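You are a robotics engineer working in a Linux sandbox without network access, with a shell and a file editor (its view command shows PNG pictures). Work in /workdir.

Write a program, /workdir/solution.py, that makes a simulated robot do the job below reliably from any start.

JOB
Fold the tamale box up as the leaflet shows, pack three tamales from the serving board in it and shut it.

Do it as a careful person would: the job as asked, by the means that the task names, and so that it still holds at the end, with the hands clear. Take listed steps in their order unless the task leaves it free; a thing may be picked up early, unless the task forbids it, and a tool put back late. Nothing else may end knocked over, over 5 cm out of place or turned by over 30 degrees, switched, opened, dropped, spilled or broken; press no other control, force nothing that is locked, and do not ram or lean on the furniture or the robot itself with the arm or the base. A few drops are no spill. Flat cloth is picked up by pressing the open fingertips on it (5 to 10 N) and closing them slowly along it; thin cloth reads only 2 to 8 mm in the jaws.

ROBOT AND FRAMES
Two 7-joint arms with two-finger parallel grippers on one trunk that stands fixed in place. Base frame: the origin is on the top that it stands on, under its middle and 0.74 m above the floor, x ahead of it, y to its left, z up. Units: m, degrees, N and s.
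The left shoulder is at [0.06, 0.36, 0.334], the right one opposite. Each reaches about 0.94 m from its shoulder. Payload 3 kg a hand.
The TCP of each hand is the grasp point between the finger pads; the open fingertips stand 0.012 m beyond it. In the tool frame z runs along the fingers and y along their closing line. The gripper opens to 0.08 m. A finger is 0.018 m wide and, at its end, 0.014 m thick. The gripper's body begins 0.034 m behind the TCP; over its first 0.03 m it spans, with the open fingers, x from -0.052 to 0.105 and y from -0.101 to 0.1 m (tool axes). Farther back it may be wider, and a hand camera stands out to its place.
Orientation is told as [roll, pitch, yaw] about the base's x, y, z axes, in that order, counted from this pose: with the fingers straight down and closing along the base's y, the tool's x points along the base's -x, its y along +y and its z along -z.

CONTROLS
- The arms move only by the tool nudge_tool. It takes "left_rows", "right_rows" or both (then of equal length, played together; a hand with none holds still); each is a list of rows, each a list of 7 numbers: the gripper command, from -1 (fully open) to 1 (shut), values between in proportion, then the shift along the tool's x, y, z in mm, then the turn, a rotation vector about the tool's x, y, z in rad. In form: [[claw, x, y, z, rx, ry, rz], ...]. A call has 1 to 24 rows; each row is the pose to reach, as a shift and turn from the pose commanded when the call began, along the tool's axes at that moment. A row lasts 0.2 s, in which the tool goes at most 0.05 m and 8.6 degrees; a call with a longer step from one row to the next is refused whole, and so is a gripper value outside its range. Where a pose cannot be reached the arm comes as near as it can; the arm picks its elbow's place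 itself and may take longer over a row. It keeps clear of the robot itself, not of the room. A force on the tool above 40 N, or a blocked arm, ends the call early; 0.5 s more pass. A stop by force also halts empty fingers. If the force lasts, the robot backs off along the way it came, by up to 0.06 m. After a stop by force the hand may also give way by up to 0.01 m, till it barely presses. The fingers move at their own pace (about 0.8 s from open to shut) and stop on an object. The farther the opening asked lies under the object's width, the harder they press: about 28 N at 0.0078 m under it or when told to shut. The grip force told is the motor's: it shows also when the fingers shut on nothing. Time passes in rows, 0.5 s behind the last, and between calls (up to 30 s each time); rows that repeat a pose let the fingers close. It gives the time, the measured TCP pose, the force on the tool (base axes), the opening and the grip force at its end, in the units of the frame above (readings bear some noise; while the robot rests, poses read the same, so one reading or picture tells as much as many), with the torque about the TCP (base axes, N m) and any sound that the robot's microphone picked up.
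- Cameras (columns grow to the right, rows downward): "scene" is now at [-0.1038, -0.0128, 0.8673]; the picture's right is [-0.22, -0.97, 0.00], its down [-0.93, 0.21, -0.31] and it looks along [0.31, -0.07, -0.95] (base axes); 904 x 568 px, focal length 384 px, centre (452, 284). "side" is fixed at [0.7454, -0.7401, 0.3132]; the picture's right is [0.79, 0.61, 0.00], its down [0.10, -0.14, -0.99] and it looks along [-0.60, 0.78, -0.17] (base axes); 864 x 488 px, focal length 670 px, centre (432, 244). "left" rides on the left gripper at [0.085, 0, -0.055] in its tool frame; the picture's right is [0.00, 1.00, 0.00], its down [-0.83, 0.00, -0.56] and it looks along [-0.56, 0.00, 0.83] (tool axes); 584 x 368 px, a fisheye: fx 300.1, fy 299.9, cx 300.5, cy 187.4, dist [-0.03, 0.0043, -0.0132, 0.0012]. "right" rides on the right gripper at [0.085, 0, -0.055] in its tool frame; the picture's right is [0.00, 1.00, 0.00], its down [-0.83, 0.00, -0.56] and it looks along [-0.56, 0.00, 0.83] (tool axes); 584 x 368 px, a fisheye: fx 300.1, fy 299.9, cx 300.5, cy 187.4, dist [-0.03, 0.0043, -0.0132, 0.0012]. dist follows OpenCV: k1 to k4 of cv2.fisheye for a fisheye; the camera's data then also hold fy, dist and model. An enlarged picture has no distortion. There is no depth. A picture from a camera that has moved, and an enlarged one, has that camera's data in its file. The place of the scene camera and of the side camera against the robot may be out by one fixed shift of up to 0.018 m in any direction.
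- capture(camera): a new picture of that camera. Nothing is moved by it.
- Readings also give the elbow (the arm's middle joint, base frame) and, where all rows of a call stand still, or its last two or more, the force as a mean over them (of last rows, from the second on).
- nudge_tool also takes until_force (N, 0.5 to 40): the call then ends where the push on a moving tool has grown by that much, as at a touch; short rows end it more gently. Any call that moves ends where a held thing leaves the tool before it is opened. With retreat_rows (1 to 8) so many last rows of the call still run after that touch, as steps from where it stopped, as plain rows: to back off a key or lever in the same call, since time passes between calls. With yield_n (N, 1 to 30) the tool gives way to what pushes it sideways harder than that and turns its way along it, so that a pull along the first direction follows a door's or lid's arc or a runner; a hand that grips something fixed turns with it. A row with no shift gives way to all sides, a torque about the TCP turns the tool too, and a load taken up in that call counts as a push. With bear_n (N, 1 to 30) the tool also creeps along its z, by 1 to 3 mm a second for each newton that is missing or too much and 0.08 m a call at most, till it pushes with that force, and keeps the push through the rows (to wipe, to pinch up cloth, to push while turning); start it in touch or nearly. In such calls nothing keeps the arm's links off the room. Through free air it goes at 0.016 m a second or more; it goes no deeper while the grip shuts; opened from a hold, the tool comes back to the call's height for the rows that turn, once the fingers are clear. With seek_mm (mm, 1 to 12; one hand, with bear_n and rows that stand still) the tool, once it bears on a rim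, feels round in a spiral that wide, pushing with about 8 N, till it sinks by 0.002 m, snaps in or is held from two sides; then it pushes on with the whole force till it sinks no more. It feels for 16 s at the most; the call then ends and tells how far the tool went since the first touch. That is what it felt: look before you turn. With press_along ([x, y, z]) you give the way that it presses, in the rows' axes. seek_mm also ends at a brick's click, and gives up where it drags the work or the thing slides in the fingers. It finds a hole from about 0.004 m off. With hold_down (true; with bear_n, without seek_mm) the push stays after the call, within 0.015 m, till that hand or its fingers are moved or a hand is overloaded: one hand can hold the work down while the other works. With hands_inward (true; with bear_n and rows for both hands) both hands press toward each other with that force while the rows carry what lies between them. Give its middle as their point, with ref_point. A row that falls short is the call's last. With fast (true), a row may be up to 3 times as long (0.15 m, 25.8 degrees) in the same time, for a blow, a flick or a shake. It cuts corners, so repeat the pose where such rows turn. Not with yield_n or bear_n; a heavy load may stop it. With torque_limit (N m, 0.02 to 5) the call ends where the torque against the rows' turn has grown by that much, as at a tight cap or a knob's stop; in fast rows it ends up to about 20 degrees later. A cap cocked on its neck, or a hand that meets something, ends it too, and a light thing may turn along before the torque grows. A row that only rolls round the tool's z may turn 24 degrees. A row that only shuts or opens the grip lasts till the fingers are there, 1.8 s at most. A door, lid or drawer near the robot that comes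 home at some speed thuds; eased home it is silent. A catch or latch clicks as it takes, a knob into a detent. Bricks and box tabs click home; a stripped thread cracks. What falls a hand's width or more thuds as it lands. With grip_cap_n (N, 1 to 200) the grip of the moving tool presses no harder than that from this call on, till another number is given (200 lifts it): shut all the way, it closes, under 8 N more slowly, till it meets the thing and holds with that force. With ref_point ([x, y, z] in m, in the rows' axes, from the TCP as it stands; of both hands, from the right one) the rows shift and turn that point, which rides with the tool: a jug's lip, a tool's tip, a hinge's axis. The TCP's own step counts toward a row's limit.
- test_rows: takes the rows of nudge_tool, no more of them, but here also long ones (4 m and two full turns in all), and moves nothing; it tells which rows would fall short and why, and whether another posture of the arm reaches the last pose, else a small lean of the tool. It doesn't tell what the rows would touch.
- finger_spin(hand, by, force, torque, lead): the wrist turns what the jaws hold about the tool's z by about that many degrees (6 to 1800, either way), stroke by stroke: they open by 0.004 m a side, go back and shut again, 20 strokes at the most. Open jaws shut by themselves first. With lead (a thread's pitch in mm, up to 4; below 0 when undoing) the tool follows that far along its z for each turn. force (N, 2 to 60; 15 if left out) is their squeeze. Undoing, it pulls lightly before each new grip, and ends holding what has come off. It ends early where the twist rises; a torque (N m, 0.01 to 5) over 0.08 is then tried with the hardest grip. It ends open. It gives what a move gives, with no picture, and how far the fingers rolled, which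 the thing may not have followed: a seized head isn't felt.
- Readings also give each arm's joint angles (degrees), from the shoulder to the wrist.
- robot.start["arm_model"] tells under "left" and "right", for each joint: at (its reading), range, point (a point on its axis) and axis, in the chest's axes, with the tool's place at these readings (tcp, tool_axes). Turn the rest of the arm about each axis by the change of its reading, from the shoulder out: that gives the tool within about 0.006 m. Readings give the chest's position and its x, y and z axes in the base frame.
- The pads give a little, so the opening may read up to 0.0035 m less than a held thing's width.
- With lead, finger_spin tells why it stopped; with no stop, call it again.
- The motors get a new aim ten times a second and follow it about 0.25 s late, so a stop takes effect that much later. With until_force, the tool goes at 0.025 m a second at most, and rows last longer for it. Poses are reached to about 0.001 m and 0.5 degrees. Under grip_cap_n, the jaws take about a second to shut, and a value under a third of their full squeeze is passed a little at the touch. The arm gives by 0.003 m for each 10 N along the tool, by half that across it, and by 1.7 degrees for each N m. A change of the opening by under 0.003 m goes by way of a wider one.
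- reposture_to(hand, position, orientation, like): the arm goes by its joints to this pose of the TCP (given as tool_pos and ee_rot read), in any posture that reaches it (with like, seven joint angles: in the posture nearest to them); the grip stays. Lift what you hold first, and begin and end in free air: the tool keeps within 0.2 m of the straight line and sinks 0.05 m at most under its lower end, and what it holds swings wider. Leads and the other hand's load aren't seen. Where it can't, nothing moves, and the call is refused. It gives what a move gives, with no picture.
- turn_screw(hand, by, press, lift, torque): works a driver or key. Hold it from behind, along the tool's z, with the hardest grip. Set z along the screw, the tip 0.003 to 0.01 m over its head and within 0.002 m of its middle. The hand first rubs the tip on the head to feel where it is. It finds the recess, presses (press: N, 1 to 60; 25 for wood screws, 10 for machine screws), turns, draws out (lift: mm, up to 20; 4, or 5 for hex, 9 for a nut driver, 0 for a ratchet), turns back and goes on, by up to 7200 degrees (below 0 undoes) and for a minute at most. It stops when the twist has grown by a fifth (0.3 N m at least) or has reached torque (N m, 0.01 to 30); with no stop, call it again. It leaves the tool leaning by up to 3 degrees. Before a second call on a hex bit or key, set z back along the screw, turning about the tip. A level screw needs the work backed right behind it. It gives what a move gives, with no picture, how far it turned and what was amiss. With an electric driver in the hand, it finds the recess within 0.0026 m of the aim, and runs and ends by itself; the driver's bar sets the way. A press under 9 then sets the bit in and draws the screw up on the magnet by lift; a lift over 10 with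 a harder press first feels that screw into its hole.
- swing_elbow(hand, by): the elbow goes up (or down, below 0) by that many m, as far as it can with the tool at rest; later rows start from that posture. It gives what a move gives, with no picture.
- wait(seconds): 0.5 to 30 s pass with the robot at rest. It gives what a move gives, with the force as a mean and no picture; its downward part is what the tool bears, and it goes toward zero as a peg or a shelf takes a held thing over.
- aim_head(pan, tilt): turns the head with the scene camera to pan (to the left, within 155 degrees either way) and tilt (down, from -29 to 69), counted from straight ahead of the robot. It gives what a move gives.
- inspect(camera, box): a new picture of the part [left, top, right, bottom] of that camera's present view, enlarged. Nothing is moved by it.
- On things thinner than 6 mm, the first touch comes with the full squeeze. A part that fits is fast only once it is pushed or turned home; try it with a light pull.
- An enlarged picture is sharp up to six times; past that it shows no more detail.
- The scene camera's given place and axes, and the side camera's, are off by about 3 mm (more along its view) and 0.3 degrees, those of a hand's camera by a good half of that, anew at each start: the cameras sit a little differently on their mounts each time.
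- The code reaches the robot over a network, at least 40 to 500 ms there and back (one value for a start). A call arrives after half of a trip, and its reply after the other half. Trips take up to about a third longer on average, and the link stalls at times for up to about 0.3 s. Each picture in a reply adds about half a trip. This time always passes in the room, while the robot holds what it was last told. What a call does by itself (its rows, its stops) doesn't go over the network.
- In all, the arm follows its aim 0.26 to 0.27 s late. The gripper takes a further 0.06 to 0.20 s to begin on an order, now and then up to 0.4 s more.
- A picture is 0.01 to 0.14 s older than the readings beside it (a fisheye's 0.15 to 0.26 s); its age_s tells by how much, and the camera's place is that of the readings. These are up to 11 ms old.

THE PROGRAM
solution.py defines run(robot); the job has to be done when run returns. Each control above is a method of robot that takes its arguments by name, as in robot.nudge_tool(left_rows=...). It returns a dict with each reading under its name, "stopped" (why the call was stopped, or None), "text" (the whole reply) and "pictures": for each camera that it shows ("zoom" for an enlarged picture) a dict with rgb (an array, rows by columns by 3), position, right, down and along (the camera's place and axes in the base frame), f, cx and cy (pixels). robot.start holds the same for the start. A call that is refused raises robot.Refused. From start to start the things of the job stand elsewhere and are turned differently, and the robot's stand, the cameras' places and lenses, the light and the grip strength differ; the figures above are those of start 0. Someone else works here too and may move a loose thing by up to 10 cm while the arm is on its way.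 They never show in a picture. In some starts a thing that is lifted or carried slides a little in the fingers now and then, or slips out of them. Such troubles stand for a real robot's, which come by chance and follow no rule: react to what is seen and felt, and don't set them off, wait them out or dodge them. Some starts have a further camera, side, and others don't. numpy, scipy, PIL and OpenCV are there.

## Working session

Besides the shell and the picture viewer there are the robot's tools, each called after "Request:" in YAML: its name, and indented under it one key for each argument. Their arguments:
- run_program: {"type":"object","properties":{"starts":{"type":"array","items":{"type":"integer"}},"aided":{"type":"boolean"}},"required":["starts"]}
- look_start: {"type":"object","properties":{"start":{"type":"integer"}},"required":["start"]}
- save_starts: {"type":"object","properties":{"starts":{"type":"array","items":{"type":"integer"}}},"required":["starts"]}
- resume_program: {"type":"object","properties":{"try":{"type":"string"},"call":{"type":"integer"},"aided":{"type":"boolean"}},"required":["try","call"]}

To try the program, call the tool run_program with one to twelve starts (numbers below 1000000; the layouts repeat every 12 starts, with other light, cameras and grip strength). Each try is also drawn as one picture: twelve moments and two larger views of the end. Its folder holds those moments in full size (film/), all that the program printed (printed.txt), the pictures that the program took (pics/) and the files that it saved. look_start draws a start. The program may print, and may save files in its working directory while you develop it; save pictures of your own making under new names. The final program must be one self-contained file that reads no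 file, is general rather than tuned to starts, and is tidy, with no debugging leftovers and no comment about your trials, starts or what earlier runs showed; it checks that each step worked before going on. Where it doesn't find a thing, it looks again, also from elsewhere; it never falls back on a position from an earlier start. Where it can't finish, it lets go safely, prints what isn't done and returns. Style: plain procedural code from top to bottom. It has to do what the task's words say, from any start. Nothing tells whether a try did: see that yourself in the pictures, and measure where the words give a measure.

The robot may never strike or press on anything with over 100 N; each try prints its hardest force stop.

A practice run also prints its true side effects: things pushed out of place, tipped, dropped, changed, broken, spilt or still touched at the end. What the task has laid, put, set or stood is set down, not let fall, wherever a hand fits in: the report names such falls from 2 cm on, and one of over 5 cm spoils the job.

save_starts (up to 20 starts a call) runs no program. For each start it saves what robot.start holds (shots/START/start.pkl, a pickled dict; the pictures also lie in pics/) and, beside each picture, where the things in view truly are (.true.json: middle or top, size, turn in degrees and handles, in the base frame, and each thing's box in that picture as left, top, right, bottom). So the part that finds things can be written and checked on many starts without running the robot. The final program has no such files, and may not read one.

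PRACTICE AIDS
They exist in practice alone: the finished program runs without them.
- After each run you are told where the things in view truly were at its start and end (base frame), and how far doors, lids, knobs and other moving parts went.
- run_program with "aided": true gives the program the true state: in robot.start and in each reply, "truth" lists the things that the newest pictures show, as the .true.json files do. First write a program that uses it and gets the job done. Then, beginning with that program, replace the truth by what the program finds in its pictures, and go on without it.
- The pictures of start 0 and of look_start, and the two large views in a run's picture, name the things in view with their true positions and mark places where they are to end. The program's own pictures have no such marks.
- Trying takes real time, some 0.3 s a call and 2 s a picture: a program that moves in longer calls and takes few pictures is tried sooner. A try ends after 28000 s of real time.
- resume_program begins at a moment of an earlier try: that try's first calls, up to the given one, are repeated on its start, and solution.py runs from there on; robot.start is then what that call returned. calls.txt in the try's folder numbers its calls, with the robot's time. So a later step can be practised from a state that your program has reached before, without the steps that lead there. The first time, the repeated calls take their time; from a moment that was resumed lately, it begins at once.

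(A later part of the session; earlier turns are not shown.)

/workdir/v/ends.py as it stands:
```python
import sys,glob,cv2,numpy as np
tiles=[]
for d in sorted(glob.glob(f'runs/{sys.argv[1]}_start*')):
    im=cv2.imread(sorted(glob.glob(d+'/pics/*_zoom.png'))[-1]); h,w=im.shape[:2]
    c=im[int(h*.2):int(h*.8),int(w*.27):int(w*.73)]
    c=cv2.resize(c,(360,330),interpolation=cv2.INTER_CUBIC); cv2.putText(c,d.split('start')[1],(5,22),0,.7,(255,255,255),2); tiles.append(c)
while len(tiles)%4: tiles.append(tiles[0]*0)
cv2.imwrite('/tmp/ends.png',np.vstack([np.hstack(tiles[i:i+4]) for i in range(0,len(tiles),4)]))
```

Request:
run_program:
  starts: [180,181,182,183,184,185,186,187,188,189,190,191]

```text
start 180: the program ran to its end; ended at 1006 s after 469 calls; force stops 2, the hardest at 40 N; side effects: none; picture: runs/109_start180/film.png
truly, at the start (base frame, m): tamale box middle [0.153, 0.098, 0.002], turned -8.0 degrees; tamale middle [0.072, -0.195, 0.022], turned 5.0 degrees; tamale box inside top [0.153, 0.1, 0.003], turned -8.0 degrees; tamale middle [0.154, -0.195, 0.022], turned 0.0 degrees; tamale middle [0.236, -0.195, 0.022], turned -5.0 degrees; serving board middle [0.154, -0.195, 0.006], turned 90.0 degrees
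truly, at the end (base frame, m): tamale box middle [0.237, -0.05, 0.002], turned 0.0 degrees; tamale middle [0.292, -0.048, 0.013], turned 0.0 degrees; tamale box inside top [0.237, -0.048, 0.003], turned 0.0 degrees; tamale middle [0.185, -0.048, 0.013], turned 1.0 degrees; tamale middle [0.239, -0.048, 0.013], turned 1.0 degrees; tamale box wall top middle [0.236, -0.121, 0.055], turned to 86.6 degrees (shut 90.0, open 0.0); tamale box right front ear middle [0.293, -0.121, 0.028], turned to 89.6 degrees (shut 90.0, open 0.0); tamale box front wall middle [0.236, -0.124, 0.028], turned to 89.5 degrees (shut 90.0, open 0.0); tamale box inner wall middle [0.236, -0.117, 0.029], turned to 92.6 degrees (shut 90.0, open 0.0); tamale box lid flap middle [0.236, -0.113, 0.031], turned to 87.5 degrees (shut 90.0, open 0.0); tamale box right lid wing middle [0.317, -0.047, 0.033], turned to 93.8 degrees (shut 90.0, open 0.0); tamale box right side middle [0.323, -0.05, 0.028], turned to 89.4 degrees (shut 90.0, open 0.0); tamale box lid middle [0.237, -0.043, 0.054], turned to 92.4 degrees (shut 90.0, open 0.0); tamale box left front ear middle [0.179, -0.12, 0.028], turned to 89.6 degrees (shut 90.0, open 0.0); serving board middle [0.154, -0.195, 0.006], turned 90.0 degrees; tamale box right back ear middle [0.295, 0.021, 0.028], turned to 89.5 degrees (shut 90.0, open 0.0)
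truly, parts that move: tamale box right lid wing turns from 90 (shut) to 0 (open) degrees: 0 at the start, 0 to 172 on the way, 93.8 at the end; tamale box right back ear turns from 90 (shut) to 0 (open) degrees: 0 at the start, 0 to 171.2 on the way, 89.5 at the end; tamale box lid flap turns from 90 (shut) to 0 (open) degrees: 0 at the start, 0 to 117.2 on the way, 87.5 at the end; tamale box right front ear turns from 90 (shut) to 0 (open) degrees: -0 at the start, -0 to 129.4 on the way, 89.6 at the end; tamale box inner wall turns from 90 (shut) to 0 (open) degrees: -0 at the start, -7.3 to 107.9 on the way, 92.6 at the end; tamale box wall top turns from 90 (shut) to 0 (open) degrees: -0 at the start, -0 to 97.9 on the way, 86.6 at the end; tamale box front wall turns from 90 (shut) to 0 (open) degrees: -0 at the start, -0.2 to 90.6 on the way, 89.5 at the end; tamale box right side turns from 90 (shut) to 0 (open) degrees: -0 at the start, -0 to 115.5 on the way, 89.4 at the end
The box is folded, packed with three tamales and shut.

start 181: the program ran to its end; ended at 1039 s after 456 calls; force stops 0; side effects: none; picture: runs/109_start181/film.png
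truly, at the start (base frame, m): tamale box middle [0.12, -0.138, 0.002], turned -177.0 degrees; tamale middle [0.228, 0.195, 0.022], turned -175.0 degrees; tamale box inside top [0.12, -0.14, 0.003], turned -177.0 degrees; tamale middle [0.064, 0.195, 0.022], turned 175.0 degrees; tamale middle [0.146, 0.195, 0.022], turned -180.0 degrees; box leaflet middle [0.461, -0.203, 0.133], turned -90.0 degrees; door lever middle [0.772, 0.612, 0.281], turned to -0.0 degrees (shut 0.0, open 40.0); tamale box left back ear middle [0.238, -0.232, 0.002], turned to 0.0 degrees (shut 90.0, open 0.0); tamale box left side middle [0.233, -0.132, 0.002], turned to -0.0 degrees (shut 90.0, open 0.0)
truly, at the end (base frame, m): tamale box middle [0.23, 0.047, 0.002], turned -179.0 degrees; tamale middle [0.284, 0.044, 0.013], turned -179.0 degrees; tamale box inside top [0.23, 0.046, 0.003], turned -179.0 degrees; tamale middle [0.176, 0.044, 0.013], turned -179.0 degrees; tamale middle [0.23, 0.046, 0.013], turned -179.0 degrees; tamale box left front ear middle [0.286, 0.119, 0.028], turned to 89.6 degrees (shut 90.0, open 0.0); tamale box wall top middle [0.229, 0.118, 0.055], turned to 87.8 degrees (shut 90.0, open 0.0); box leaflet middle [0.461, -0.203, 0.133], turned -90.0 degrees; tamale box front wall middle [0.229, 0.122, 0.028], turned to 89.5 degrees (shut 90.0, open 0.0); tamale box lid flap middle [0.229, 0.11, 0.032], turned to 87.3 degrees (shut 90.0, open 0.0); tamale box inner wall middle [0.229, 0.115, 0.029], turned to 91.4 degrees (shut 90.0, open 0.0); tamale box left lid wing middle [0.311, 0.045, 0.034], turned to 94.0 degrees (shut 90.0, open 0.0); tamale box left side middle [0.317, 0.049, 0.028], turned to 89.3 degrees (shut 90.0, open 0.0); tamale box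 lid middle [0.23, 0.04, 0.054], turned to 92.5 degrees (shut 90.0, open 0.0); tamale box right front ear middle [0.172, 0.117, 0.028], turned to 89.6 degrees (shut 90.0, open 0.0); serving board middle [0.146, 0.195, 0.006], turned -90.0 degrees
truly, parts that move: door lever turns from 0 (shut) to 40 (open) degrees: -0 at the start, -0 to -0 on the way, -0 at the end; tamale box left back ear turns from 90 (shut) to 0 (open) degrees: 0 at the start, 0 to 171.5 on the way, 89.8 at the end; tamale box left side turns from 90 (shut) to 0 (open) degrees: -0 at the start, -0 to 107.6 on the way, 89.3 at the end; tamale box left lid wing turns from 90 (shut) to 0 (open) degrees: 0 at the start, 0 to 172 on the way, 94 at the end; tamale box left front ear turns from 90 (shut) to 0 (open) degrees: -0 at the start, -0 to 128.5 on the way, 89.6 at the end; tamale box inner wall turns from 90 (shut) to 0 (open) degrees: -0 at the start, -7.3 to 108.7 on the way, 91.4 at the end; tamale box wall top turns from 90 (shut) to 0 (open) degrees: -0 at the start, -0 to 97.9 on the way, 87.8 at the end; tamale box front wall turns from 90 (shut) to 0 (open) degrees: -0 at the start, -0.5 to 90.6 on the way, 89.5 at the end
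The box is folded, packed with three tamales and shut.

start 182: the program ran to its end; ended at 990 s after 465 calls; force stops 0; side effects: none; picture: runs/109_start182/film.png
truly, at the start (base frame, m): tamale box middle [0.138, -0.144, 0.002], turned 171.0 degrees; tamale middle [0.178, 0.195, 0.022], turned -175.0 degrees; tamale box inside top [0.137, -0.145, 0.003], turned 171.0 degrees; tamale middle [0.014, 0.195, 0.022], turned 175.0 degrees; tamale middle [0.096, 0.195, 0.022], turned -180.0 degrees; door lever middle [0.722, 0.612, 0.281], turned to -0.0 degrees (shut 0.0, open 40.0); box leaflet middle [0.411, -0.19, 0.133], turned -90.0 degrees; tamale box left front ear middle [0.265, -0.063, 0.002], turned to -0.0 degrees (shut 90.0, open 0.0)
truly, at the end (base frame, m): tamale box middle [0.239, 0.049, 0.002], turned 180.0 degrees; tamale middle [0.299, 0.051, 0.013], turned 179.0 degrees; tamale box inside top [0.239, 0.047, 0.003], turned 180.0 degrees; tamale middle [0.186, 0.049, 0.013], turned 178.0 degrees; tamale middle [0.243, 0.049, 0.013], turned 179.0 degrees; tamale box wall top middle [0.239, 0.12, 0.055], turned to 83.0 degrees (shut 90.0, open 0.0); tamale box left front ear middle [0.297, 0.12, 0.028], turned to 89.6 degrees (shut 90.0, open 0.0); tamale box front wall middle [0.239, 0.123, 0.028], turned to 89.5 degrees (shut 90.0, open 0.0); box leaflet middle [0.452, -0.19, 0.133], turned -90.0 degrees; tamale box inner wall middle [0.239, 0.116, 0.029], turned to 96.2 degrees (shut 90.0, open 0.0); tamale box lid flap middle [0.239, 0.112, 0.031], turned to 87.0 degrees (shut 90.0, open 0.0); tamale box left lid wing middle [0.32, 0.045, 0.034], turned to 92.2 degrees (shut 90.0, open 0.0); tamale box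 left side middle [0.326, 0.049, 0.028], turned to 89.4 degrees (shut 90.0, open 0.0); tamale box right front ear middle [0.182, 0.12, 0.028], turned to 89.6 degrees (shut 90.0, open 0.0); tamale box lid middle [0.239, 0.042, 0.054], turned to 92.8 degrees (shut 90.0, open 0.0); tamale box left back ear middle [0.296, -0.022, 0.028], turned to 89.8 degrees (shut 90.0, open 0.0)
truly, parts that move: door lever turns from 0 (shut) to 40 (open) degrees: -0 at the start, -0 to -0 on the way, -0 at the end; tamale box left front ear turns from 90 (shut) to 0 (open) degrees: -0 at the start, -0 to 129.8 on the way, 89.6 at the end; tamale box left lid wing turns from 90 (shut) to 0 (open) degrees: 0 at the start, 0 to 172 on the way, 92.2 at the end; tamale box left back ear turns from 90 (shut) to 0 (open) degrees: 0 at the start, 0 to 171.9 on the way, 89.8 at the end; tamale box inner wall turns from 90 (shut) to 0 (open) degrees: -0 at the start, -7.3 to 107.9 on the way, 96.2 at the end; tamale box wall top turns from 90 (shut) to 0 (open) degrees: -0 at the start, -0 to 98.1 on the way, 83 at the end; tamale box front wall turns from 90 (shut) to 0 (open) degrees: -0 at the start, -0.1 to 90.6 on the way, 89.5 at the end; tamale box left side turns from 90 (shut) to 0 (open) degrees: -0 at the start, -0 to 115.1 on the way, 89.4 at the end
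The box is folded, packed with three tamales and shut.

start 183: the program ran to its end; ended at 1024 s after 472 calls; force stops 2, the hardest at 46 N; side effects: none; picture: runs/109_start183/film.png
truly, at the start (base frame, m): tamale box middle [0.214, -0.113, 0.002], turned 176.0 degrees; tamale middle [0.146, 0.195, 0.022], turned -180.0 degrees; tamale box inside top [0.214, -0.115, 0.003], turned 176.0 degrees; tamale middle [0.064, 0.195, 0.022], turned 175.0 degrees; tamale middle [0.228, 0.195, 0.022], turned -175.0 degrees; box leaflet middle [0.483, -0.201, 0.133], turned -86.0 degrees; tamale box left side middle [0.327, -0.121, 0.002], turned to -0.0 degrees (shut 90.0, open 0.0); tamale box left back ear middle [0.321, -0.22, 0.002], turned to 0.0 degrees (shut 90.0, open 0.0); tamale box left front ear middle [0.334, -0.021, 0.002], turned to -0.0 degrees (shut 90.0, open 0.0); tamale box left lid wing middle [0.303, -0.319, 0.002], turned to 0.0 degrees (shut 90.0, open 0.0); tamale box back wall middle [0.208, -0.214, 0.002], turned to -0.0 degrees (shut 90.0, open 0.0); tamale box front wall middle [0.221, -0.012, 0.002], turned to -0.0 degrees (shut 90.0, open 0.0)
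truly, at the end (base frame, m): tamale box middle [0.234, 0.046, 0.002], turned 179.0 degrees; tamale middle [0.289, 0.042, 0.013], turned 179.0 degrees; tamale box inside top [0.234, 0.044, 0.003], turned 179.0 degrees; tamale middle [0.175, 0.043, 0.013], turned 178.0 degrees; tamale middle [0.232, 0.045, 0.013], turned 180.0 degrees; tamale box wall top middle [0.235, 0.117, 0.055], turned to 88.3 degrees (shut 90.0, open 0.0); tamale box left front ear middle [0.292, 0.116, 0.028], turned to 89.6 degrees (shut 90.0, open 0.0); tamale box front wall middle [0.235, 0.12, 0.028], turned to 89.5 degrees (shut 90.0, open 0.0); tamale box inner wall middle [0.235, 0.113, 0.029], turned to 90.9 degrees (shut 90.0, open 0.0); tamale box lid flap middle [0.235, 0.109, 0.03], turned to 86.7 degrees (shut 90.0, open 0.0); box leaflet middle [0.483, -0.201, 0.133], turned -86.0 degrees; tamale box left lid wing middle [0.314, 0.04, 0.033], turned to 94.6 degrees (shut 90.0, open 0.0); tamale box left side middle [0.32, 0.044, 0.028], turned to 89.4 degrees (shut 90.0, open 0.0); tamale box right front ear middle [0.177, 0.118, 0.028], turned to 89.6 degrees (shut 90.0, open 0.0); tamale box lid middle [0.233, 0.039, 0.053], turned to 93.1 degrees (shut 90.0, open 0.0); serving board middle [0.146, 0.195, 0.006], turned -90.0 degrees
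truly, parts that move: tamale box left side turns from 90 (shut) to 0 (open) degrees: -0 at the start, -0 to 115.4 on the way, 89.4 at the end; tamale box left back ear turns from 90 (shut) to 0 (open) degrees: 0 at the start, 0 to 170.8 on the way, 89.5 at the end; tamale box left front ear turns from 90 (shut) to 0 (open) degrees: -0 at the start, -0 to 129.3 on the way, 89.6 at the end; tamale box left lid wing turns from 90 (shut) to 0 (open) degrees: 0 at the start, 0 to 172 on the way, 94.6 at the end; tamale box back wall turns from 90 (shut) to 0 (open) degrees: -0 at the start, -3.4 to 90.5 on the way, 87.8 at the end; tamale box front wall turns from 90 (shut) to 0 (open) degrees: -0 at the start, -0.1 to 91.3 on the way, 89.5 at the end; tamale box lid flap turns from 90 (shut) to 0 (open) degrees: 0 at the start, 0 to 105.9 on the way, 86.7 at the end; tamale box lid turns from 90 (shut) to 0 (open) degrees: 0 at the start, -2.1 to 93.1 on the way, 93.1 at the end
Trying to raise the back wall: the box slipped out of the fingers.
The box is folded, packed with three tamales and shut.

start 184: the program ran to its end; ended at 1088 s after 465 calls; force stops 1, the hardest at 40 N; side effects: none; picture: runs/109_start184/film.png
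truly, at the start (base frame, m): tamale box middle [0.163, -0.103, 0.002], turned 171.0 degrees; tamale middle [0.064, 0.195, 0.022], turned 175.0 degrees; tamale box inside top [0.162, -0.105, 0.003], turned 171.0 degrees; tamale middle [0.228, 0.195, 0.022], turned -175.0 degrees; tamale middle [0.146, 0.195, 0.022], turned -180.0 degrees; box leaflet middle [0.442, -0.232, 0.133], turned -108.0 degrees; tamale box left front ear middle [0.289, -0.021, 0.002], turned to -0.0 degrees (shut 90.0, open 0.0); serving board middle [0.146, 0.195, 0.006], turned -90.0 degrees; tamale box left side middle [0.274, -0.12, 0.002], turned to -0.0 degrees (shut 90.0, open 0.0)
truly, at the end (base frame, m): tamale box middle [0.237, 0.045, 0.002], turned -180.0 degrees; tamale middle [0.291, 0.043, 0.013], turned -180.0 degrees; tamale box inside top [0.237, 0.044, 0.003], turned -180.0 degrees; tamale middle [0.184, 0.043, 0.013], turned -180.0 degrees; tamale middle [0.238, 0.044, 0.013], turned -180.0 degrees; tamale box wall top middle [0.237, 0.116, 0.055], turned to 84.6 degrees (shut 90.0, open 0.0); tamale box left front ear middle [0.294, 0.116, 0.028], turned to 89.6 degrees (shut 90.0, open 0.0); tamale box front wall middle [0.237, 0.12, 0.028], turned to 89.5 degrees (shut 90.0, open 0.0); tamale box inner wall middle [0.237, 0.112, 0.029], turned to 94.6 degrees (shut 90.0, open 0.0); tamale box lid flap middle [0.237, 0.108, 0.03], turned to 86.8 degrees (shut 90.0, open 0.0); box leaflet middle [0.479, -0.245, 0.133], turned -108.0 degrees; tamale box left lid wing middle [0.317, 0.042, 0.033], turned to 94.7 degrees (shut 90.0, open 0.0); tamale box left side middle [0.324, 0.046, 0.028], turned to 89.4 degrees (shut 90.0, open 0.0); tamale box right front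 ear middle [0.179, 0.116, 0.028], turned to 89.6 degrees (shut 90.0, open 0.0); tamale box lid middle [0.237, 0.038, 0.053], turned to 93.0 degrees (shut 90.0, open 0.0); serving board middle [0.146, 0.195, 0.006], turned -90.0 degrees
truly, parts that move: tamale box left front ear turns from 90 (shut) to 0 (open) degrees: -0 at the start, -0 to 129.9 on the way, 89.6 at the end; tamale box left side turns from 90 (shut) to 0 (open) degrees: -0 at the start, -0 to 115.1 on the way, 89.4 at the end; door lever turns from 0 (shut) to 40 (open) degrees: -0 at the start, -0 to -0 on the way, -0 at the end; tamale box left lid wing turns from 90 (shut) to 0 (open) degrees: 0 at the start, 0 to 172 on the way, 94.7 at the end; tamale box left back ear turns from 90 (shut) to 0 (open) degrees: 0 at the start, 0 to 170.7 on the way, 89.5 at the end; tamale box inner wall turns from 90 (shut) to 0 (open) degrees: -0 at the start, -7 to 108.6 on the way, 94.6 at the end; tamale box wall top turns from 90 (shut) to 0 (open) degrees: -0 at the start, -0 to 97.7 on the way, 84.6 at the end; tamale box front wall turns from 90 (shut) to 0 (open) degrees: -0 at the start, -0.7 to 90.6 on the way, 89.5 at the end
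The box is folded, packed with three tamales and shut.

start 185: the program ran to its end; ended at 1170 s after 466 calls; force stops 1, the hardest at 40 N; side effects: none; picture: runs/109_start185/film.png
truly, at the start (base frame, m): tamale box middle [0.189, -0.141, 0.002], turned -176.0 degrees; tamale middle [0.146, 0.195, 0.022], turned -180.0 degrees; tamale box inside top [0.189, -0.143, 0.003], turned -176.0 degrees; tamale middle [0.064, 0.195, 0.022], turned 175.0 degrees; tamale middle [0.228, 0.195, 0.022], turned -175.0 degrees; box leaflet middle [0.451, -0.234, 0.133], turned -87.0 degrees; door lever middle [0.772, 0.612, 0.281], turned to -0.0 degrees (shut 0.0, open 40.0); tamale box left side middle [0.302, -0.133, 0.002], turned to -0.0 degrees (shut 90.0, open 0.0); tamale box left front ear middle [0.294, -0.033, 0.002], turned to -0.0 degrees (shut 90.0, open 0.0); tamale box left back ear middle [0.309, -0.233, 0.002], turned to 0.0 degrees (shut 90.0, open 0.0); tamale box left lid wing middle [0.305, -0.333, 0.002], turned to 0.0 degrees (shut 90.0, open 0.0); tamale box front wall middle [0.181, -0.04, 0.002], turned to -0.0 degrees (shut 90.0, open 0.0); tamale box wall top middle [0.179, -0.011, 0.002], turned to -0.0 degrees (shut 90.0, open 0.0); tamale box back wall middle [0.196, -0.242, 0.002], turned to -0.0 degrees (shut 90.0, open 0.0); tamale box inner wall middle [0.177, 0.019, 0.002], turned to -0.0 degrees (shut 90.0, open 0.0)
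truly, at the end (base frame, m): tamale box middle [0.23, 0.047, 0.002], turned -180.0 degrees; tamale middle [0.287, 0.045, 0.013], turned 179.0 degrees; tamale box inside top [0.23, 0.045, 0.003], turned -180.0 degrees; tamale middle [0.174, 0.044, 0.013], turned 179.0 degrees; tamale middle [0.23, 0.044, 0.013], turned 179.0 degrees; tamale box left front ear middle [0.288, 0.118, 0.028], turned to 89.6 degrees (shut 90.0, open 0.0); tamale box wall top middle [0.23, 0.118, 0.055], turned to 83.1 degrees (shut 90.0, open 0.0); tamale box front wall middle [0.23, 0.122, 0.028], turned to 89.5 degrees (shut 90.0, open 0.0); tamale box inner wall middle [0.23, 0.114, 0.029], turned to 96.0 degrees (shut 90.0, open 0.0); tamale box lid flap middle [0.23, 0.11, 0.031], turned to 87.2 degrees (shut 90.0, open 0.0); box leaflet middle [0.477, -0.234, 0.133], turned -87.0 degrees; tamale box left lid wing middle [0.311, 0.044, 0.034], turned to 95.4 degrees (shut 90.0, open 0.0); tamale box left side middle [0.317, 0.048, 0.028], turned to 89.3 degrees (shut 90.0, open 0.0); tamale box lid middle [0.231, 0.04, 0.054], turned to 92.6 degrees (shut 90.0, open 0.0); serving board middle [0.146, 0.195, 0.006], turned -90.0 degrees; tamale box left back ear middle [0.288, -0.023, 0.028], turned to 89.5 degrees (shut 90.0, open 0.0)
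truly, parts that move: door lever turns from 0 (shut) to 40 (open) degrees: -0 at the start, -0 to -0 on the way, -0 at the end; tamale box left side turns from 90 (shut) to 0 (open) degrees: -0 at the start, -0 to 111 on the way, 89.3 at the end; tamale box left front ear turns from 90 (shut) to 0 (open) degrees: -0 at the start, -0 to 133.2 on the way, 89.6 at the end; tamale box left back ear turns from 90 (shut) to 0 (open) degrees: 0 at the start, 0 to 170.9 on the way, 89.5 at the end; tamale box left lid wing turns from 90 (shut) to 0 (open) degrees: 0 at the start, 0 to 172 on the way, 95.4 at the end; tamale box front wall turns from 90 (shut) to 0 (open) degrees: -0 at the start, -0.1 to 90.5 on the way, 89.5 at the end; tamale box wall top turns from 90 (shut) to 0 (open) degrees: -0 at the start, -0 to 97.9 on the way, 83.1 at the end; tamale box back wall turns from 90 (shut) to 0 (open) degrees: -0 at the start, -3.4 to 90.5 on the way, 87.8 at the end
The box is folded, packed with three tamales and shut.

start 186: the program ran to its end; ended at 1029 s after 489 calls; force stops 4, the hardest at 44 N; side effects: none; picture: runs/109_start186/film.png
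truly, at the start (base frame, m): tamale box middle [0.209, -0.141, 0.002], turned -174.0 degrees; tamale middle [0.228, 0.195, 0.022], turned -175.0 degrees; tamale box inside top [0.209, -0.143, 0.003], turned -174.0 degrees; tamale middle [0.064, 0.195, 0.022], turned 175.0 degrees; tamale middle [0.146, 0.195, 0.022], turned -180.0 degrees; box leaflet middle [0.459, -0.215, 0.133], turned -83.0 degrees; door lever middle [0.772, 0.612, 0.281], turned to -0.0 degrees (shut 0.0, open 40.0); tamale box left side middle [0.321, -0.129, 0.002], turned to -0.0 degrees (shut 90.0, open 0.0); tamale box left front ear middle [0.31, -0.03, 0.002], turned to -0.0 degrees (shut 90.0, open 0.0); tamale box left back ear middle [0.332, -0.228, 0.002], turned to 0.0 degrees (shut 90.0, open 0.0)
truly, at the end (base frame, m): tamale box middle [0.238, 0.048, 0.002], turned -180.0 degrees; tamale middle [0.296, 0.047, 0.013], turned -179.0 degrees; tamale box inside top [0.238, 0.047, 0.003], turned -180.0 degrees; tamale middle [0.182, 0.046, 0.013], turned -180.0 degrees; tamale middle [0.24, 0.047, 0.013], turned -179.0 degrees; tamale box wall top middle [0.237, 0.119, 0.055], turned to 81.9 degrees (shut 90.0, open 0.0); tamale box left front ear middle [0.295, 0.12, 0.028], turned to 89.6 degrees (shut 90.0, open 0.0); tamale box front wall middle [0.237, 0.123, 0.028], turned to 89.5 degrees (shut 90.0, open 0.0); tamale box inner wall middle [0.237, 0.116, 0.029], turned to 97.3 degrees (shut 90.0, open 0.0); tamale box lid flap middle [0.237, 0.111, 0.03], turned to 86.9 degrees (shut 90.0, open 0.0); box leaflet middle [0.488, -0.211, 0.133], turned -83.0 degrees; tamale box left lid wing middle [0.319, 0.045, 0.033], turned to 93.6 degrees (shut 90.0, open 0.0);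 tamale box left side middle [0.325, 0.049, 0.028], turned to 89.4 degrees (shut 90.0, open 0.0); tamale box right front ear middle [0.18, 0.119, 0.028], turned to 89.6 degrees (shut 90.0, open 0.0); tamale box lid middle [0.238, 0.042, 0.053], turned to 93.0 degrees (shut 90.0, open 0.0); serving board middle [0.146, 0.195, 0.006], turned -90.0 degrees
truly, parts that move: door lever turns from 0 (shut) to 40 (open) degrees: -0 at the start, -0 to -0 on the way, -0 at the end; tamale box left side turns from 90 (shut) to 0 (open) degrees: -0 at the start, -0 to 115 on the way, 89.4 at the end; tamale box left front ear turns from 90 (shut) to 0 (open) degrees: -0 at the start, -0 to 130.4 on the way, 89.6 at the end; tamale box left back ear turns from 90 (shut) to 0 (open) degrees: 0 at the start, 0 to 171.5 on the way, 89.5 at the end; tamale box left lid wing turns from 90 (shut) to 0 (open) degrees: 0 at the start, 0 to 172 on the way, 93.6 at the end; tamale box lid flap turns from 90 (shut) to 0 (open) degrees: 0 at the start, 0 to 112.6 on the way, 86.9 at the end; tamale box lid turns from 90 (shut) to 0 (open) degrees: 0 at the start, -2.1 to 93 on the way, 93 at the end; tamale box inner wall turns from 90 (shut) to 0 (open) degrees: -0 at the start, -6.8 to 108.1 on the way, 97.3 at the end
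Trying to raise the back wall: the box slipped out of the fingers.
The box is folded, packed with three tamales and shut.

start 187: the program ran to its end; ended at 1007 s after 465 calls; force stops 3, the hardest at 45 N; side effects: none; picture: runs/109_start187/film.png
truly, at the start (base frame, m): tamale box middle [0.139, -0.133, 0.002], turned 174.0 degrees; tamale middle [0.146, 0.195, 0.022], turned -180.0 degrees; tamale box inside top [0.139, -0.135, 0.003], turned 174.0 degrees; tamale middle [0.228, 0.195, 0.022], turned -175.0 degrees; tamale middle [0.064, 0.195, 0.022], turned 175.0 degrees; box leaflet middle [0.466, -0.182, 0.133], turned -87.0 degrees; door lever middle [0.772, 0.612, 0.281], turned to -0.0 degrees (shut 0.0, open 40.0); tamale box left front ear middle [0.261, -0.045, 0.002], turned to -0.0 degrees (shut 90.0, open 0.0); tamale box left side middle [0.252, -0.144, 0.002], turned to -0.0 degrees (shut 90.0, open 0.0); tamale box left back ear middle [0.242, -0.244, 0.002], turned to 0.0 degrees (shut 90.0, open 0.0)
truly, at the end (base frame, m): tamale box middle [0.236, 0.051, 0.002], turned 179.0 degrees; tamale middle [0.294, 0.045, 0.013], turned 179.0 degrees; tamale box inside top [0.236, 0.049, 0.003], turned 179.0 degrees; tamale middle [0.18, 0.049, 0.013], turned 179.0 degrees; tamale middle [0.237, 0.05, 0.013], turned 178.0 degrees; tamale box wall top middle [0.238, 0.122, 0.055], turned to 84.1 degrees (shut 90.0, open 0.0); tamale box left front ear middle [0.295, 0.12, 0.028], turned to 89.6 degrees (shut 90.0, open 0.0); tamale box front wall middle [0.238, 0.125, 0.028], turned to 89.5 degrees (shut 90.0, open 0.0); tamale box inner wall middle [0.238, 0.118, 0.029], turned to 95.1 degrees (shut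 90.0, open 0.0); tamale box lid flap middle [0.237, 0.113, 0.03], turned to 86.4 degrees (shut 90.0, open 0.0); box leaflet middle [0.466, -0.182, 0.133], turned -87.0 degrees; tamale box left side middle [0.323, 0.048, 0.028], turned to 89.5 degrees (shut 90.0, open 0.0); tamale box left lid wing middle [0.316, 0.044, 0.033], turned to 94.2 degrees (shut 90.0, open 0.0); tamale box right front ear middle [0.18, 0.123, 0.028], turned to 89.6 degrees (shut 90.0, open 0.0); tamale box lid middle [0.236, 0.044, 0.053], turned to 93.4 degrees (shut 90.0, open 0.0); serving board middle [0.146, 0.195, 0.006], turned -90.0 degrees
truly, parts that move: door lever turns from 0 (shut) to 40 (open) degrees: -0 at the start, -0 to -0 on the way, -0 at the end; tamale box left front ear turns from 90 (shut) to 0 (open) degrees: -0 at the start, -0 to 128.4 on the way, 89.6 at the end; tamale box left side turns from 90 (shut) to 0 (open) degrees: -0 at the start, -0 to 115.3 on the way, 89.5 at the end; tamale box left back ear turns from 90 (shut) to 0 (open) degrees: 0 at the start, 0 to 171.8 on the way, 89.5 at the end; tamale box left lid wing turns from 90 (shut) to 0 (open) degrees: 0 at the start, 0 to 172 on the way, 94.2 at the end; tamale box inner wall turns from 90 (shut) to 0 (open) degrees: -0 at the start, -7.1 to 109 on the way, 95.1 at the end; tamale box wall top turns from 90 (shut) to 0 (open) degrees: -0 at the start, -0 to 97.9 on the way, 84.1 at the end; tamale box front wall turns from 90 (shut) to 0 (open) degrees: -0 at the start, -0.1 to 91.3 on the way, 89.5 at the end
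The box is folded, packed with three tamales and shut.

start 188: the program ran to its end; ended at 963 s after 454 calls; force stops 0; side effects: none; picture: runs/109_start188/film.png
truly, at the start (base frame, m): tamale box middle [0.192, -0.109, 0.002], turned -172.0 degrees; tamale middle [0.228, 0.195, 0.022], turned -175.0 degrees; tamale box inside top [0.192, -0.111, 0.003], turned -172.0 degrees; tamale middle [0.146, 0.195, 0.022], turned -180.0 degrees; tamale middle [0.064, 0.195, 0.022], turned 175.0 degrees; box leaflet middle [0.49, -0.182, 0.133], turned -80.0 degrees; door lever middle [0.772, 0.612, 0.281], turned to -0.0 degrees (shut 0.0, open 40.0)
truly, at the end (base frame, m): tamale box middle [0.237, 0.049, 0.002], turned 179.0 degrees; tamale middle [0.293, 0.045, 0.013], turned 178.0 degrees; tamale box inside top [0.237, 0.047, 0.003], turned 179.0 degrees; tamale middle [0.183, 0.05, 0.013], turned 177.0 degrees; tamale middle [0.238, 0.046, 0.013], turned 178.0 degrees; tamale box wall top middle [0.239, 0.12, 0.055], turned to 86.8 degrees (shut 90.0, open 0.0); tamale box left front ear middle [0.296, 0.119, 0.028], turned to 89.6 degrees (shut 90.0, open 0.0); tamale box front wall middle [0.239, 0.123, 0.028], turned to 89.5 degrees (shut 90.0, open 0.0); tamale box inner wall middle [0.238, 0.116, 0.029], turned to 92.4 degrees (shut 90.0, open 0.0); tamale box lid flap middle [0.238, 0.112, 0.029], turned to 86.1 degrees (shut 90.0, open 0.0); box leaflet middle [0.49, -0.182, 0.133], turned -80.0 degrees; tamale box left side middle [0.324, 0.048, 0.028], turned to 89.5 degrees (shut 90.0, open 0.0); tamale box left lid wing middle [0.318, 0.043, 0.033], turned to 93.2 degrees (shut 90.0, open 0.0); tamale box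 right front ear middle [0.181, 0.121, 0.028], turned to 89.6 degrees (shut 90.0, open 0.0); tamale box lid middle [0.237, 0.042, 0.053], turned to 93.7 degrees (shut 90.0, open 0.0); serving board middle [0.146, 0.195, 0.006], turned -90.0 degrees
truly, parts that move: door lever turns from 0 (shut) to 40 (open) degrees: -0 at the start, -0 to -0 on the way, -0 at the end; tamale box left back ear turns from 90 (shut) to 0 (open) degrees: 0 at the start, 0 to 170.1 on the way, 89.5 at the end; tamale box left side turns from 90 (shut) to 0 (open) degrees: -0 at the start, -0 to 115.5 on the way, 89.5 at the end; tamale box left lid wing turns from 90 (shut) to 0 (open) degrees: 0 at the start, 0 to 172 on the way, 93.2 at the end; tamale box lid flap turns from 90 (shut) to 0 (open) degrees: 0 at the start, 0 to 112.9 on the way, 86.1 at the end; tamale box lid turns from 90 (shut) to 0 (open) degrees: 0 at the start, -2.2 to 93.7 on the way, 93.7 at the end; tamale box left front ear turns from 90 (shut) to 0 (open) degrees: -0 at the start, -0 to 130.3 on the way, 89.6 at the end; tamale box inner wall turns from 90 (shut) to 0 (open) degrees: -0 at the start, -7.3 to 104.8 on the way, 92.4 at the end
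The box is folded, packed with three tamales and shut.

start 189: the program ran to its end; ended at 1127 s after 470 calls; force stops 4, the hardest at 40 N; side effects: none; picture: runs/109_start189/film.png
truly, at the start (base frame, m): tamale box middle [0.168, -0.154, 0.002], turned 154.0 degrees; tamale middle [0.064, 0.195, 0.022], turned 175.0 degrees; tamale box inside top [0.167, -0.156, 0.003], turned 154.0 degrees; tamale middle [0.228, 0.195, 0.022], turned -175.0 degrees; tamale middle [0.146, 0.195, 0.022], turned -180.0 degrees; box leaflet middle [0.446, -0.17, 0.133], turned -90.0 degrees; door lever middle [0.772, 0.612, 0.281], turned to -0.0 degrees (shut 0.0, open 40.0); tamale box left front ear middle [0.313, -0.113, 0.002], turned to -0.0 degrees (shut 90.0, open 0.0); tamale box left side middle [0.27, -0.204, 0.002], turned to -0.0 degrees (shut 90.0, open 0.0)
truly, at the end (base frame, m): tamale box middle [0.229, 0.048, 0.002], turned 180.0 degrees; tamale middle [0.284, 0.046, 0.013], turned 179.0 degrees; tamale box inside top [0.229, 0.046, 0.003], turned 180.0 degrees; tamale middle [0.177, 0.045, 0.013], turned 180.0 degrees; tamale middle [0.231, 0.046, 0.013], turned 180.0 degrees; tamale box left front ear middle [0.287, 0.119, 0.028], turned to 89.6 degrees (shut 90.0, open 0.0); tamale box wall top middle [0.23, 0.119, 0.055], turned to 83.2 degrees (shut 90.0, open 0.0); tamale box front wall middle [0.23, 0.123, 0.028], turned to 89.5 degrees (shut 90.0, open 0.0); tamale box inner wall middle [0.23, 0.115, 0.029], turned to 96.0 degrees (shut 90.0, open 0.0); box leaflet middle [0.469, -0.17, 0.133], turned -90.0 degrees; tamale box lid flap middle [0.23, 0.111, 0.03], turned to 86.3 degrees (shut 90.0, open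 0.0); tamale box left side middle [0.316, 0.048, 0.028], turned to 89.5 degrees (shut 90.0, open 0.0); tamale box left lid wing middle [0.31, 0.044, 0.033], turned to 95.0 degrees (shut 90.0, open 0.0); tamale box lid middle [0.229, 0.041, 0.053], turned to 93.5 degrees (shut 90.0, open 0.0); tamale box right front ear middle [0.172, 0.119, 0.028], turned to 89.6 degrees (shut 90.0, open 0.0); serving board middle [0.146, 0.195, 0.006], turned -90.0 degrees
truly, parts that move: door lever turns from 0 (shut) to 40 (open) degrees: -0 at the start, -0 to -0 on the way, -0 at the end; tamale box left front ear turns from 90 (shut) to 0 (open) degrees: -0 at the start, -0 to 126 on the way, 89.6 at the end; tamale box left side turns from 90 (shut) to 0 (open) degrees: -0 at the start, -0 to 114.7 on the way, 89.5 at the end; tamale box left back ear turns from 90 (shut) to 0 (open) degrees: 0 at the start, 0 to 172 on the way, 89.5 at the end; tamale box inner wall turns from 90 (shut) to 0 (open) degrees: -0 at the start, -7 to 106.9 on the way, 96 at the end; tamale box wall top turns from 90 (shut) to 0 (open) degrees: -0 at the start, -0 to 98 on the way, 83.2 at the end; tamale box front wall turns from 90 (shut) to 0 (open) degrees: -0 at the start, -0.3 to 90.6 on the way, 89.5 at the end; tamale box right front ear turns from 90 (shut) to 0 (open) degrees: -0 at the start, -33.7 to 124.2 on the way, 89.6 at the end
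The box is folded, packed with three tamales and shut.

start 190: the program ran to its end; ended at 1069 s after 451 calls; force stops 0; side effects: none; picture: runs/109_start190/film.png
truly, at the start (base frame, m): tamale box middle [0.199, 0.117, 0.002], turned 9.0 degrees; tamale middle [0.072, -0.195, 0.022], turned 5.0 degrees; tamale box inside top [0.198, 0.118, 0.003], turned 9.0 degrees; tamale middle [0.154, -0.195, 0.022], turned 0.0 degrees; tamale middle [0.236, -0.195, 0.022], turned -5.0 degrees; serving board middle [0.154, -0.195, 0.006], turned 90.0 degrees
truly, at the end (base frame, m): tamale box middle [0.234, -0.05, 0.002], turned 0.0 degrees; tamale middle [0.292, -0.046, 0.013], turned 2.0 degrees; tamale box inside top [0.234, -0.048, 0.003], turned 0.0 degrees; tamale middle [0.179, -0.052, 0.013], turned 3.0 degrees; tamale middle [0.235, -0.047, 0.013], turned 2.0 degrees; tamale box wall top middle [0.234, -0.121, 0.055], turned to 81.4 degrees (shut 90.0, open 0.0); tamale box right front ear middle [0.292, -0.121, 0.028], turned to 89.6 degrees (shut 90.0, open 0.0); tamale box front wall middle [0.234, -0.124, 0.028], turned to 89.5 degrees (shut 90.0, open 0.0); tamale box inner wall middle [0.234, -0.117, 0.029], turned to 97.7 degrees (shut 90.0, open 0.0); tamale box lid flap middle [0.234, -0.113, 0.031], turned to 87.9 degrees (shut 90.0, open 0.0); tamale box right lid wing middle [0.315, -0.046, 0.034], turned to 93.9 degrees (shut 90.0, open 0.0); tamale box right side middle [0.321, -0.05, 0.028], turned to 89.3 degrees (shut 90.0, open 0.0); tamale box lid middle [0.234, -0.044, 0.054], turned to 92.0 degrees (shut 90.0, open 0.0); tamale box left front ear middle [0.177, -0.121, 0.028], turned to 89.6 degrees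 (shut 90.0, open 0.0); serving board middle [0.154, -0.195, 0.006], turned 90.0 degrees; tamale box right back ear middle [0.291, 0.021, 0.028], turned to 89.5 degrees (shut 90.0, open 0.0)
truly, parts that move: tamale box right lid wing turns from 90 (shut) to 0 (open) degrees: 0 at the start, 0 to 172 on the way, 93.9 at the end; tamale box right back ear turns from 90 (shut) to 0 (open) degrees: 0 at the start, 0 to 171.3 on the way, 89.5 at the end; tamale box inner wall turns from 90 (shut) to 0 (open) degrees: -0 at the start, -7.6 to 107.6 on the way, 97.7 at the end; tamale box wall top turns from 90 (shut) to 0 (open) degrees: -0 at the start, -0 to 97.8 on the way, 81.4 at the end; tamale box front wall turns from 90 (shut) to 0 (open) degrees: -0 at the start, -0.2 to 90.6 on the way, 89.5 at the end; tamale box right front ear turns from 90 (shut) to 0 (open) degrees: -0 at the start, -0 to 128.2 on the way, 89.6 at the end; tamale box left front ear turns from 90 (shut) to 0 (open) degrees: -0 at the start, -32.3 to 124.7 on the way, 89.6 at the end; tamale box right side turns from 90 (shut) to 0 (open) degrees: -0 at the start, -0 to 114.9 on the way, 89.3 at the end
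The box is folded, packed with three tamales and shut.

start 191: the program ran to its end; ended at 984 s after 462 calls; force stops 0; side effects: none; picture: runs/109_start191/film.png
truly, at the start (base frame, m): tamale box middle [0.165, 0.16, 0.002], turned 21.0 degrees; tamale middle [0.154, -0.195, 0.022], turned 0.0 degrees; tamale box inside top [0.164, 0.161, 0.003], turned 21.0 degrees; tamale middle [0.236, -0.195, 0.022], turned -5.0 degrees; tamale middle [0.072, -0.195, 0.022], turned 5.0 degrees; tamale box right front ear middle [0.306, 0.105, 0.002], turned to -0.0 degrees (shut 90.0, open 0.0); tamale box right side middle [0.271, 0.199, 0.002], turned to -0.0 degrees (shut 90.0, open 0.0); tamale box right back ear middle [0.236, 0.293, 0.002], turned to 0.0 degrees (shut 90.0, open 0.0)
truly, at the end (base frame, m): tamale box middle [0.238, -0.052, 0.002], turned 1.0 degrees; tamale middle [0.295, -0.047, 0.013], turned 3.0 degrees; tamale box inside top [0.238, -0.051, 0.003], turned 1.0 degrees; tamale middle [0.182, -0.049, 0.013], turned 3.0 degrees; tamale middle [0.238, -0.051, 0.013], turned 2.0 degrees; tamale box wall top middle [0.239, -0.123, 0.055], turned to 84.6 degrees (shut 90.0, open 0.0); tamale box right front ear middle [0.296, -0.122, 0.028], turned to 89.6 degrees (shut 90.0, open 0.0); tamale box front wall middle [0.239, -0.127, 0.028], turned to 89.5 degrees (shut 90.0, open 0.0); tamale box inner wall middle [0.239, -0.119, 0.029], turned to 94.6 degrees (shut 90.0, open 0.0); tamale box lid flap middle [0.238, -0.115, 0.029], turned to 86.3 degrees (shut 90.0, open 0.0); tamale box right side middle [0.324, -0.051, 0.028], turned to 89.5 degrees (shut 90.0, open 0.0); tamale box right lid wing middle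 [0.318, -0.047, 0.033], turned to 93.7 degrees (shut 90.0, open 0.0); tamale box left front ear middle [0.181, -0.124, 0.028], turned to 89.6 degrees (shut 90.0, open 0.0); tamale box lid middle [0.238, -0.045, 0.053], turned to 93.5 degrees (shut 90.0, open 0.0); serving board middle [0.154, -0.195, 0.006], turned 90.0 degrees; tamale box right back ear middle [0.294, 0.019, 0.028], turned to 89.5 degrees (shut 90.0, open 0.0)
truly, parts that move: tamale box right front ear turns from 90 (shut) to 0 (open) degrees: -0 at the start, -0 to 127.6 on the way, 89.6 at the end; tamale box right side turns from 90 (shut) to 0 (open) degrees: -0 at the start, -0 to 114.9 on the way, 89.5 at the end; tamale box right back ear turns from 90 (shut) to 0 (open) degrees: 0 at the start, 0 to 170.5 on the way, 89.5 at the end; tamale box right lid wing turns from 90 (shut) to 0 (open) degrees: 0 at the start, 0 to 172 on the way, 93.7 at the end; tamale box inner wall turns from 90 (shut) to 0 (open) degrees: -0 at the start, -7.1 to 109.4 on the way, 94.6 at the end; tamale box wall top turns from 90 (shut) to 0 (open) degrees: -0 at the start, -0 to 97.6 on the way, 84.6 at the end; tamale box front wall turns from 90 (shut) to 0 (open) degrees: -0 at the start, -0.1 to 90.6 on the way, 89.5 at the end; tamale box left front ear turns from 90 (shut) to 0 (open) degrees: -0 at the start, -31.8 to 123 on the way, 89.6 at the end
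The box is folded, packed with three tamales and shut.
```

```bash
cd /workdir && python3 v/ends.py 109; cmp solution.py sol_final_c.py && cmp solution.py runs/109_start180/solution.py && cmp solution.py runs/108_start168/solution.py && echo same
```

```text
same
```

View /tmp/ends.png

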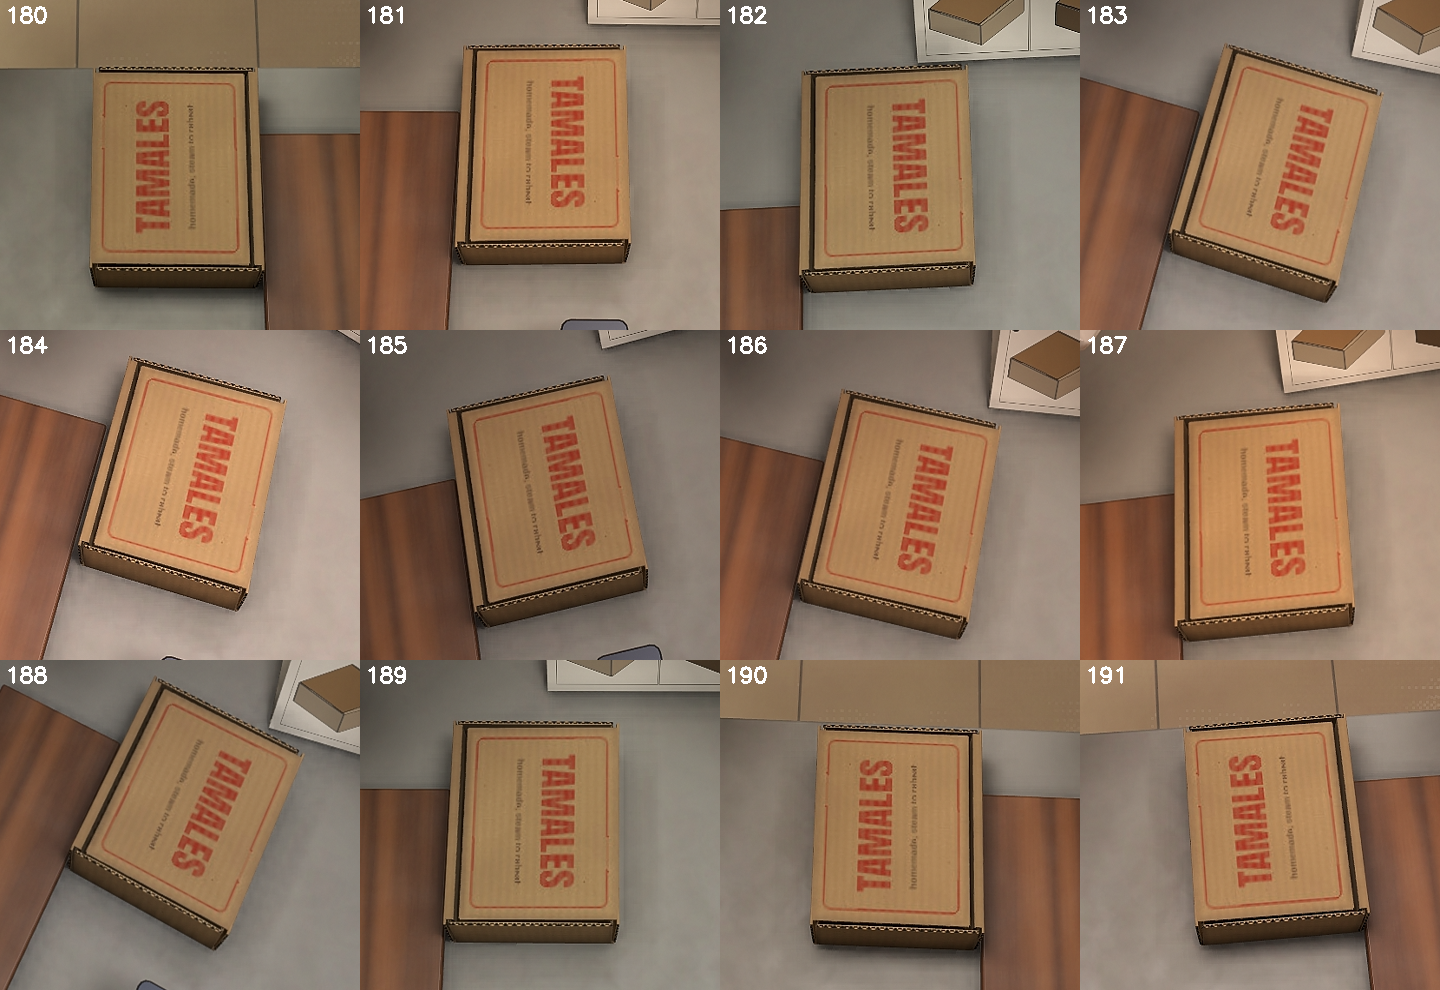

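```bash
cd /workdir && cat runs/109_start183/pics/$(ls runs/109_start183/pics | grep json | sed -n 50p) | head -c 600; echo; for r in 109_start183 109_start186 108_start178 109_start188; do echo $r; ls runs/$r/pics | grep png | sed 's/.png//' | awk -F_ '$1>170 && $1<340' | tr '\n' ' '; echo; done; sed -n 225,290p runs/109_start183/calls.txt | tr '\n' ';'
```

```text
{"position": [0.2761, 0.1351, 0.1527], "right": [0.9997, -0.0235, -0.0003], "down": [-0.0198, -0.8494, 0.5273], "along": [-0.0126, -0.5272, -0.8497], "f": 300.1, "cx": 300.5, "cy": 187.4, "fy": 299.9, "dist": [-0.03, 0.0043, -0.0132, 0.0012], "model": "fisheye", "age_s": 0.21}
109_start183
173_zoom 177_zoom 178_right 204_zoom 205_left 215_zoom 216_left 222_zoom 223_left 256_zoom 259_zoom 260_left 269_zoom 272_zoom 273_left 281_zoom 285_zoom 286_left 291_zoom 292_right 293_left 300_zoom 301_right 302_left 309_zoom 310_right 311_left 315_zoom 316_right 317_left 326_zoom 327_right 328_left 333_zoom 334_right 335_left 
109_start186
177_zoom 181_zoom 182_right 201_zoom 204_zoom 205_right 234_zoom 235_left 244_zoom 245_left 250_zoom 251_left 277_zoom 280_zoom 281_left 289_zoom 293_zoom 294_left 302_zoom 305_zoom 306_left 312_zoom 313_right 314_left 320_zoom 321_right 322_left 330_zoom 331_right 332_left 335_zoom 336_right 337_left 
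108_start178
172_zoom 175_zoom 176_left 204_zoom 205_right 216_zoom 217_right 232_zoom 235_zoom 236_left 251_zoom 252_right 276_zoom 279_zoom 280_right 286_zoom 287_left 288_right 294_zoom 295_left 296_right 304_zoom 305_left 306_right 310_zoom 311_left 312_right 323_zoom 324_left 325_right 330_zoom 331_left 333_right 
109_start188
172_zoom 175_zoom 176_right 204_zoom 205_left 214_zoom 215_left 221_zoom 222_left 253_zoom 256_zoom 257_left 263_zoom 264_right 265_left 271_zoom 272_right 273_left 281_zoom 282_right 283_left 287_zoom 288_right 289_left 298_zoom 299_right 300_left 305_zoom 306_right 307_left 315_zoom 316_right 317_left 326_zoom 329_zoom 330_right 
225 487.1 s nudge_tool;226 489.4 s nudge_tool;227 491.5 s reposture_to;228 491.6 s inspect;229 494.2 s nudge_tool;230 497.4 s reposture_to;231 497.5 s inspect;232 497.7 s capture;233 499.8 s nudge_tool;234 501.6 s nudge_tool;235 504.9 s nudge_tool;236 507.1 s nudge_tool;237 509.0 s nudge_tool;238 510.6 s nudge_tool;239 513.6 s reposture_to;240 513.7 s inspect;241 514.9 s nudge_tool;242 517.8 s reposture_to;243 517.9 s inspect;244 518.1 s capture;245 520.3 s nudge_tool;246 522.1 s nudge_tool;247 525.8 s nudge_tool;248 529.2 s nudge_tool;249 529.4 s inspect;250 529.6 s capture;251 529.8 s capture;252 535.9 s nudge_tool;253 540.6 s nudge_tool;254 544.0 s nudge_tool;255 545.1 s nudge_tool;256 547.6 s reposture_to;257 547.7 s inspect;258 547.9 s capture;259 548.1 s capture;260 551.7 s nudge_tool;261 555.0 s nudge_tool;262 558.0 s nudge_tool;263 562.9 s nudge_tool;264 564.7 s nudge_tool;265 568.4 s reposture_to;266 568.5 s inspect;267 568.8 s capture;268 568.9 s capture;269 580.0 s nudge_tool;270 584.0 s reposture_to;271 584.1 s inspect;272 584.4 s capture;273 584.6 s capture;274 595.6 s nudge_tool;275 598.2 s nudge_tool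;276 602.5 s nudge_tool;277 606.7 s nudge_tool;278 611.0 s nudge_tool;279 612.9 s nudge_tool;280 615.5 s reposture_to;281 615.7 s inspect;282 615.9 s capture;283 616.1 s capture;284 632.2 s nudge_tool;285 634.5 s nudge_tool;286 635.8 s nudge_tool;287 638.4 s reposture_to;288 638.5 s inspect;289 638.7 s capture;290 638.9 s capture;
```

```bash
cd /workdir && python3 - <<'E'
import cv2,numpy as np
rows=[]
for r,ns in (('109_start183',('259_zoom','269_zoom','281_zoom')),('109_start186',('280_zoom','289_zoom','302_zoom')),('108_start178',('216_zoom','232_zoom','251_zoom'))):
    t=[]
    for n in ns:
        im=cv2.resize(cv2.imread(f'runs/{r}/pics/{n}.png'),(480,336)); cv2.putText(im,r[-3:]+' '+n,(5,20),0,.6,(0,255,255),2); t.append(im)
    rows.append(np.hstack(t))
cv2.imwrite('/tmp/slips.png',np.vstack(rows))
E
sed -n 218,229p runs/109_start183/calls.txt | tr '\n' ';'
```

```text
218 474.7 s reposture_to;219 474.8 s inspect;220 475.1 s capture;221 477.3 s nudge_tool;222 479.2 s nudge_tool;223 482.9 s nudge_tool;224 486.1 s nudge_tool;225 487.1 s nudge_tool;226 489.4 s nudge_tool;227 491.5 s reposture_to;228 491.6 s inspect;229 494.2 s nudge_tool;
```

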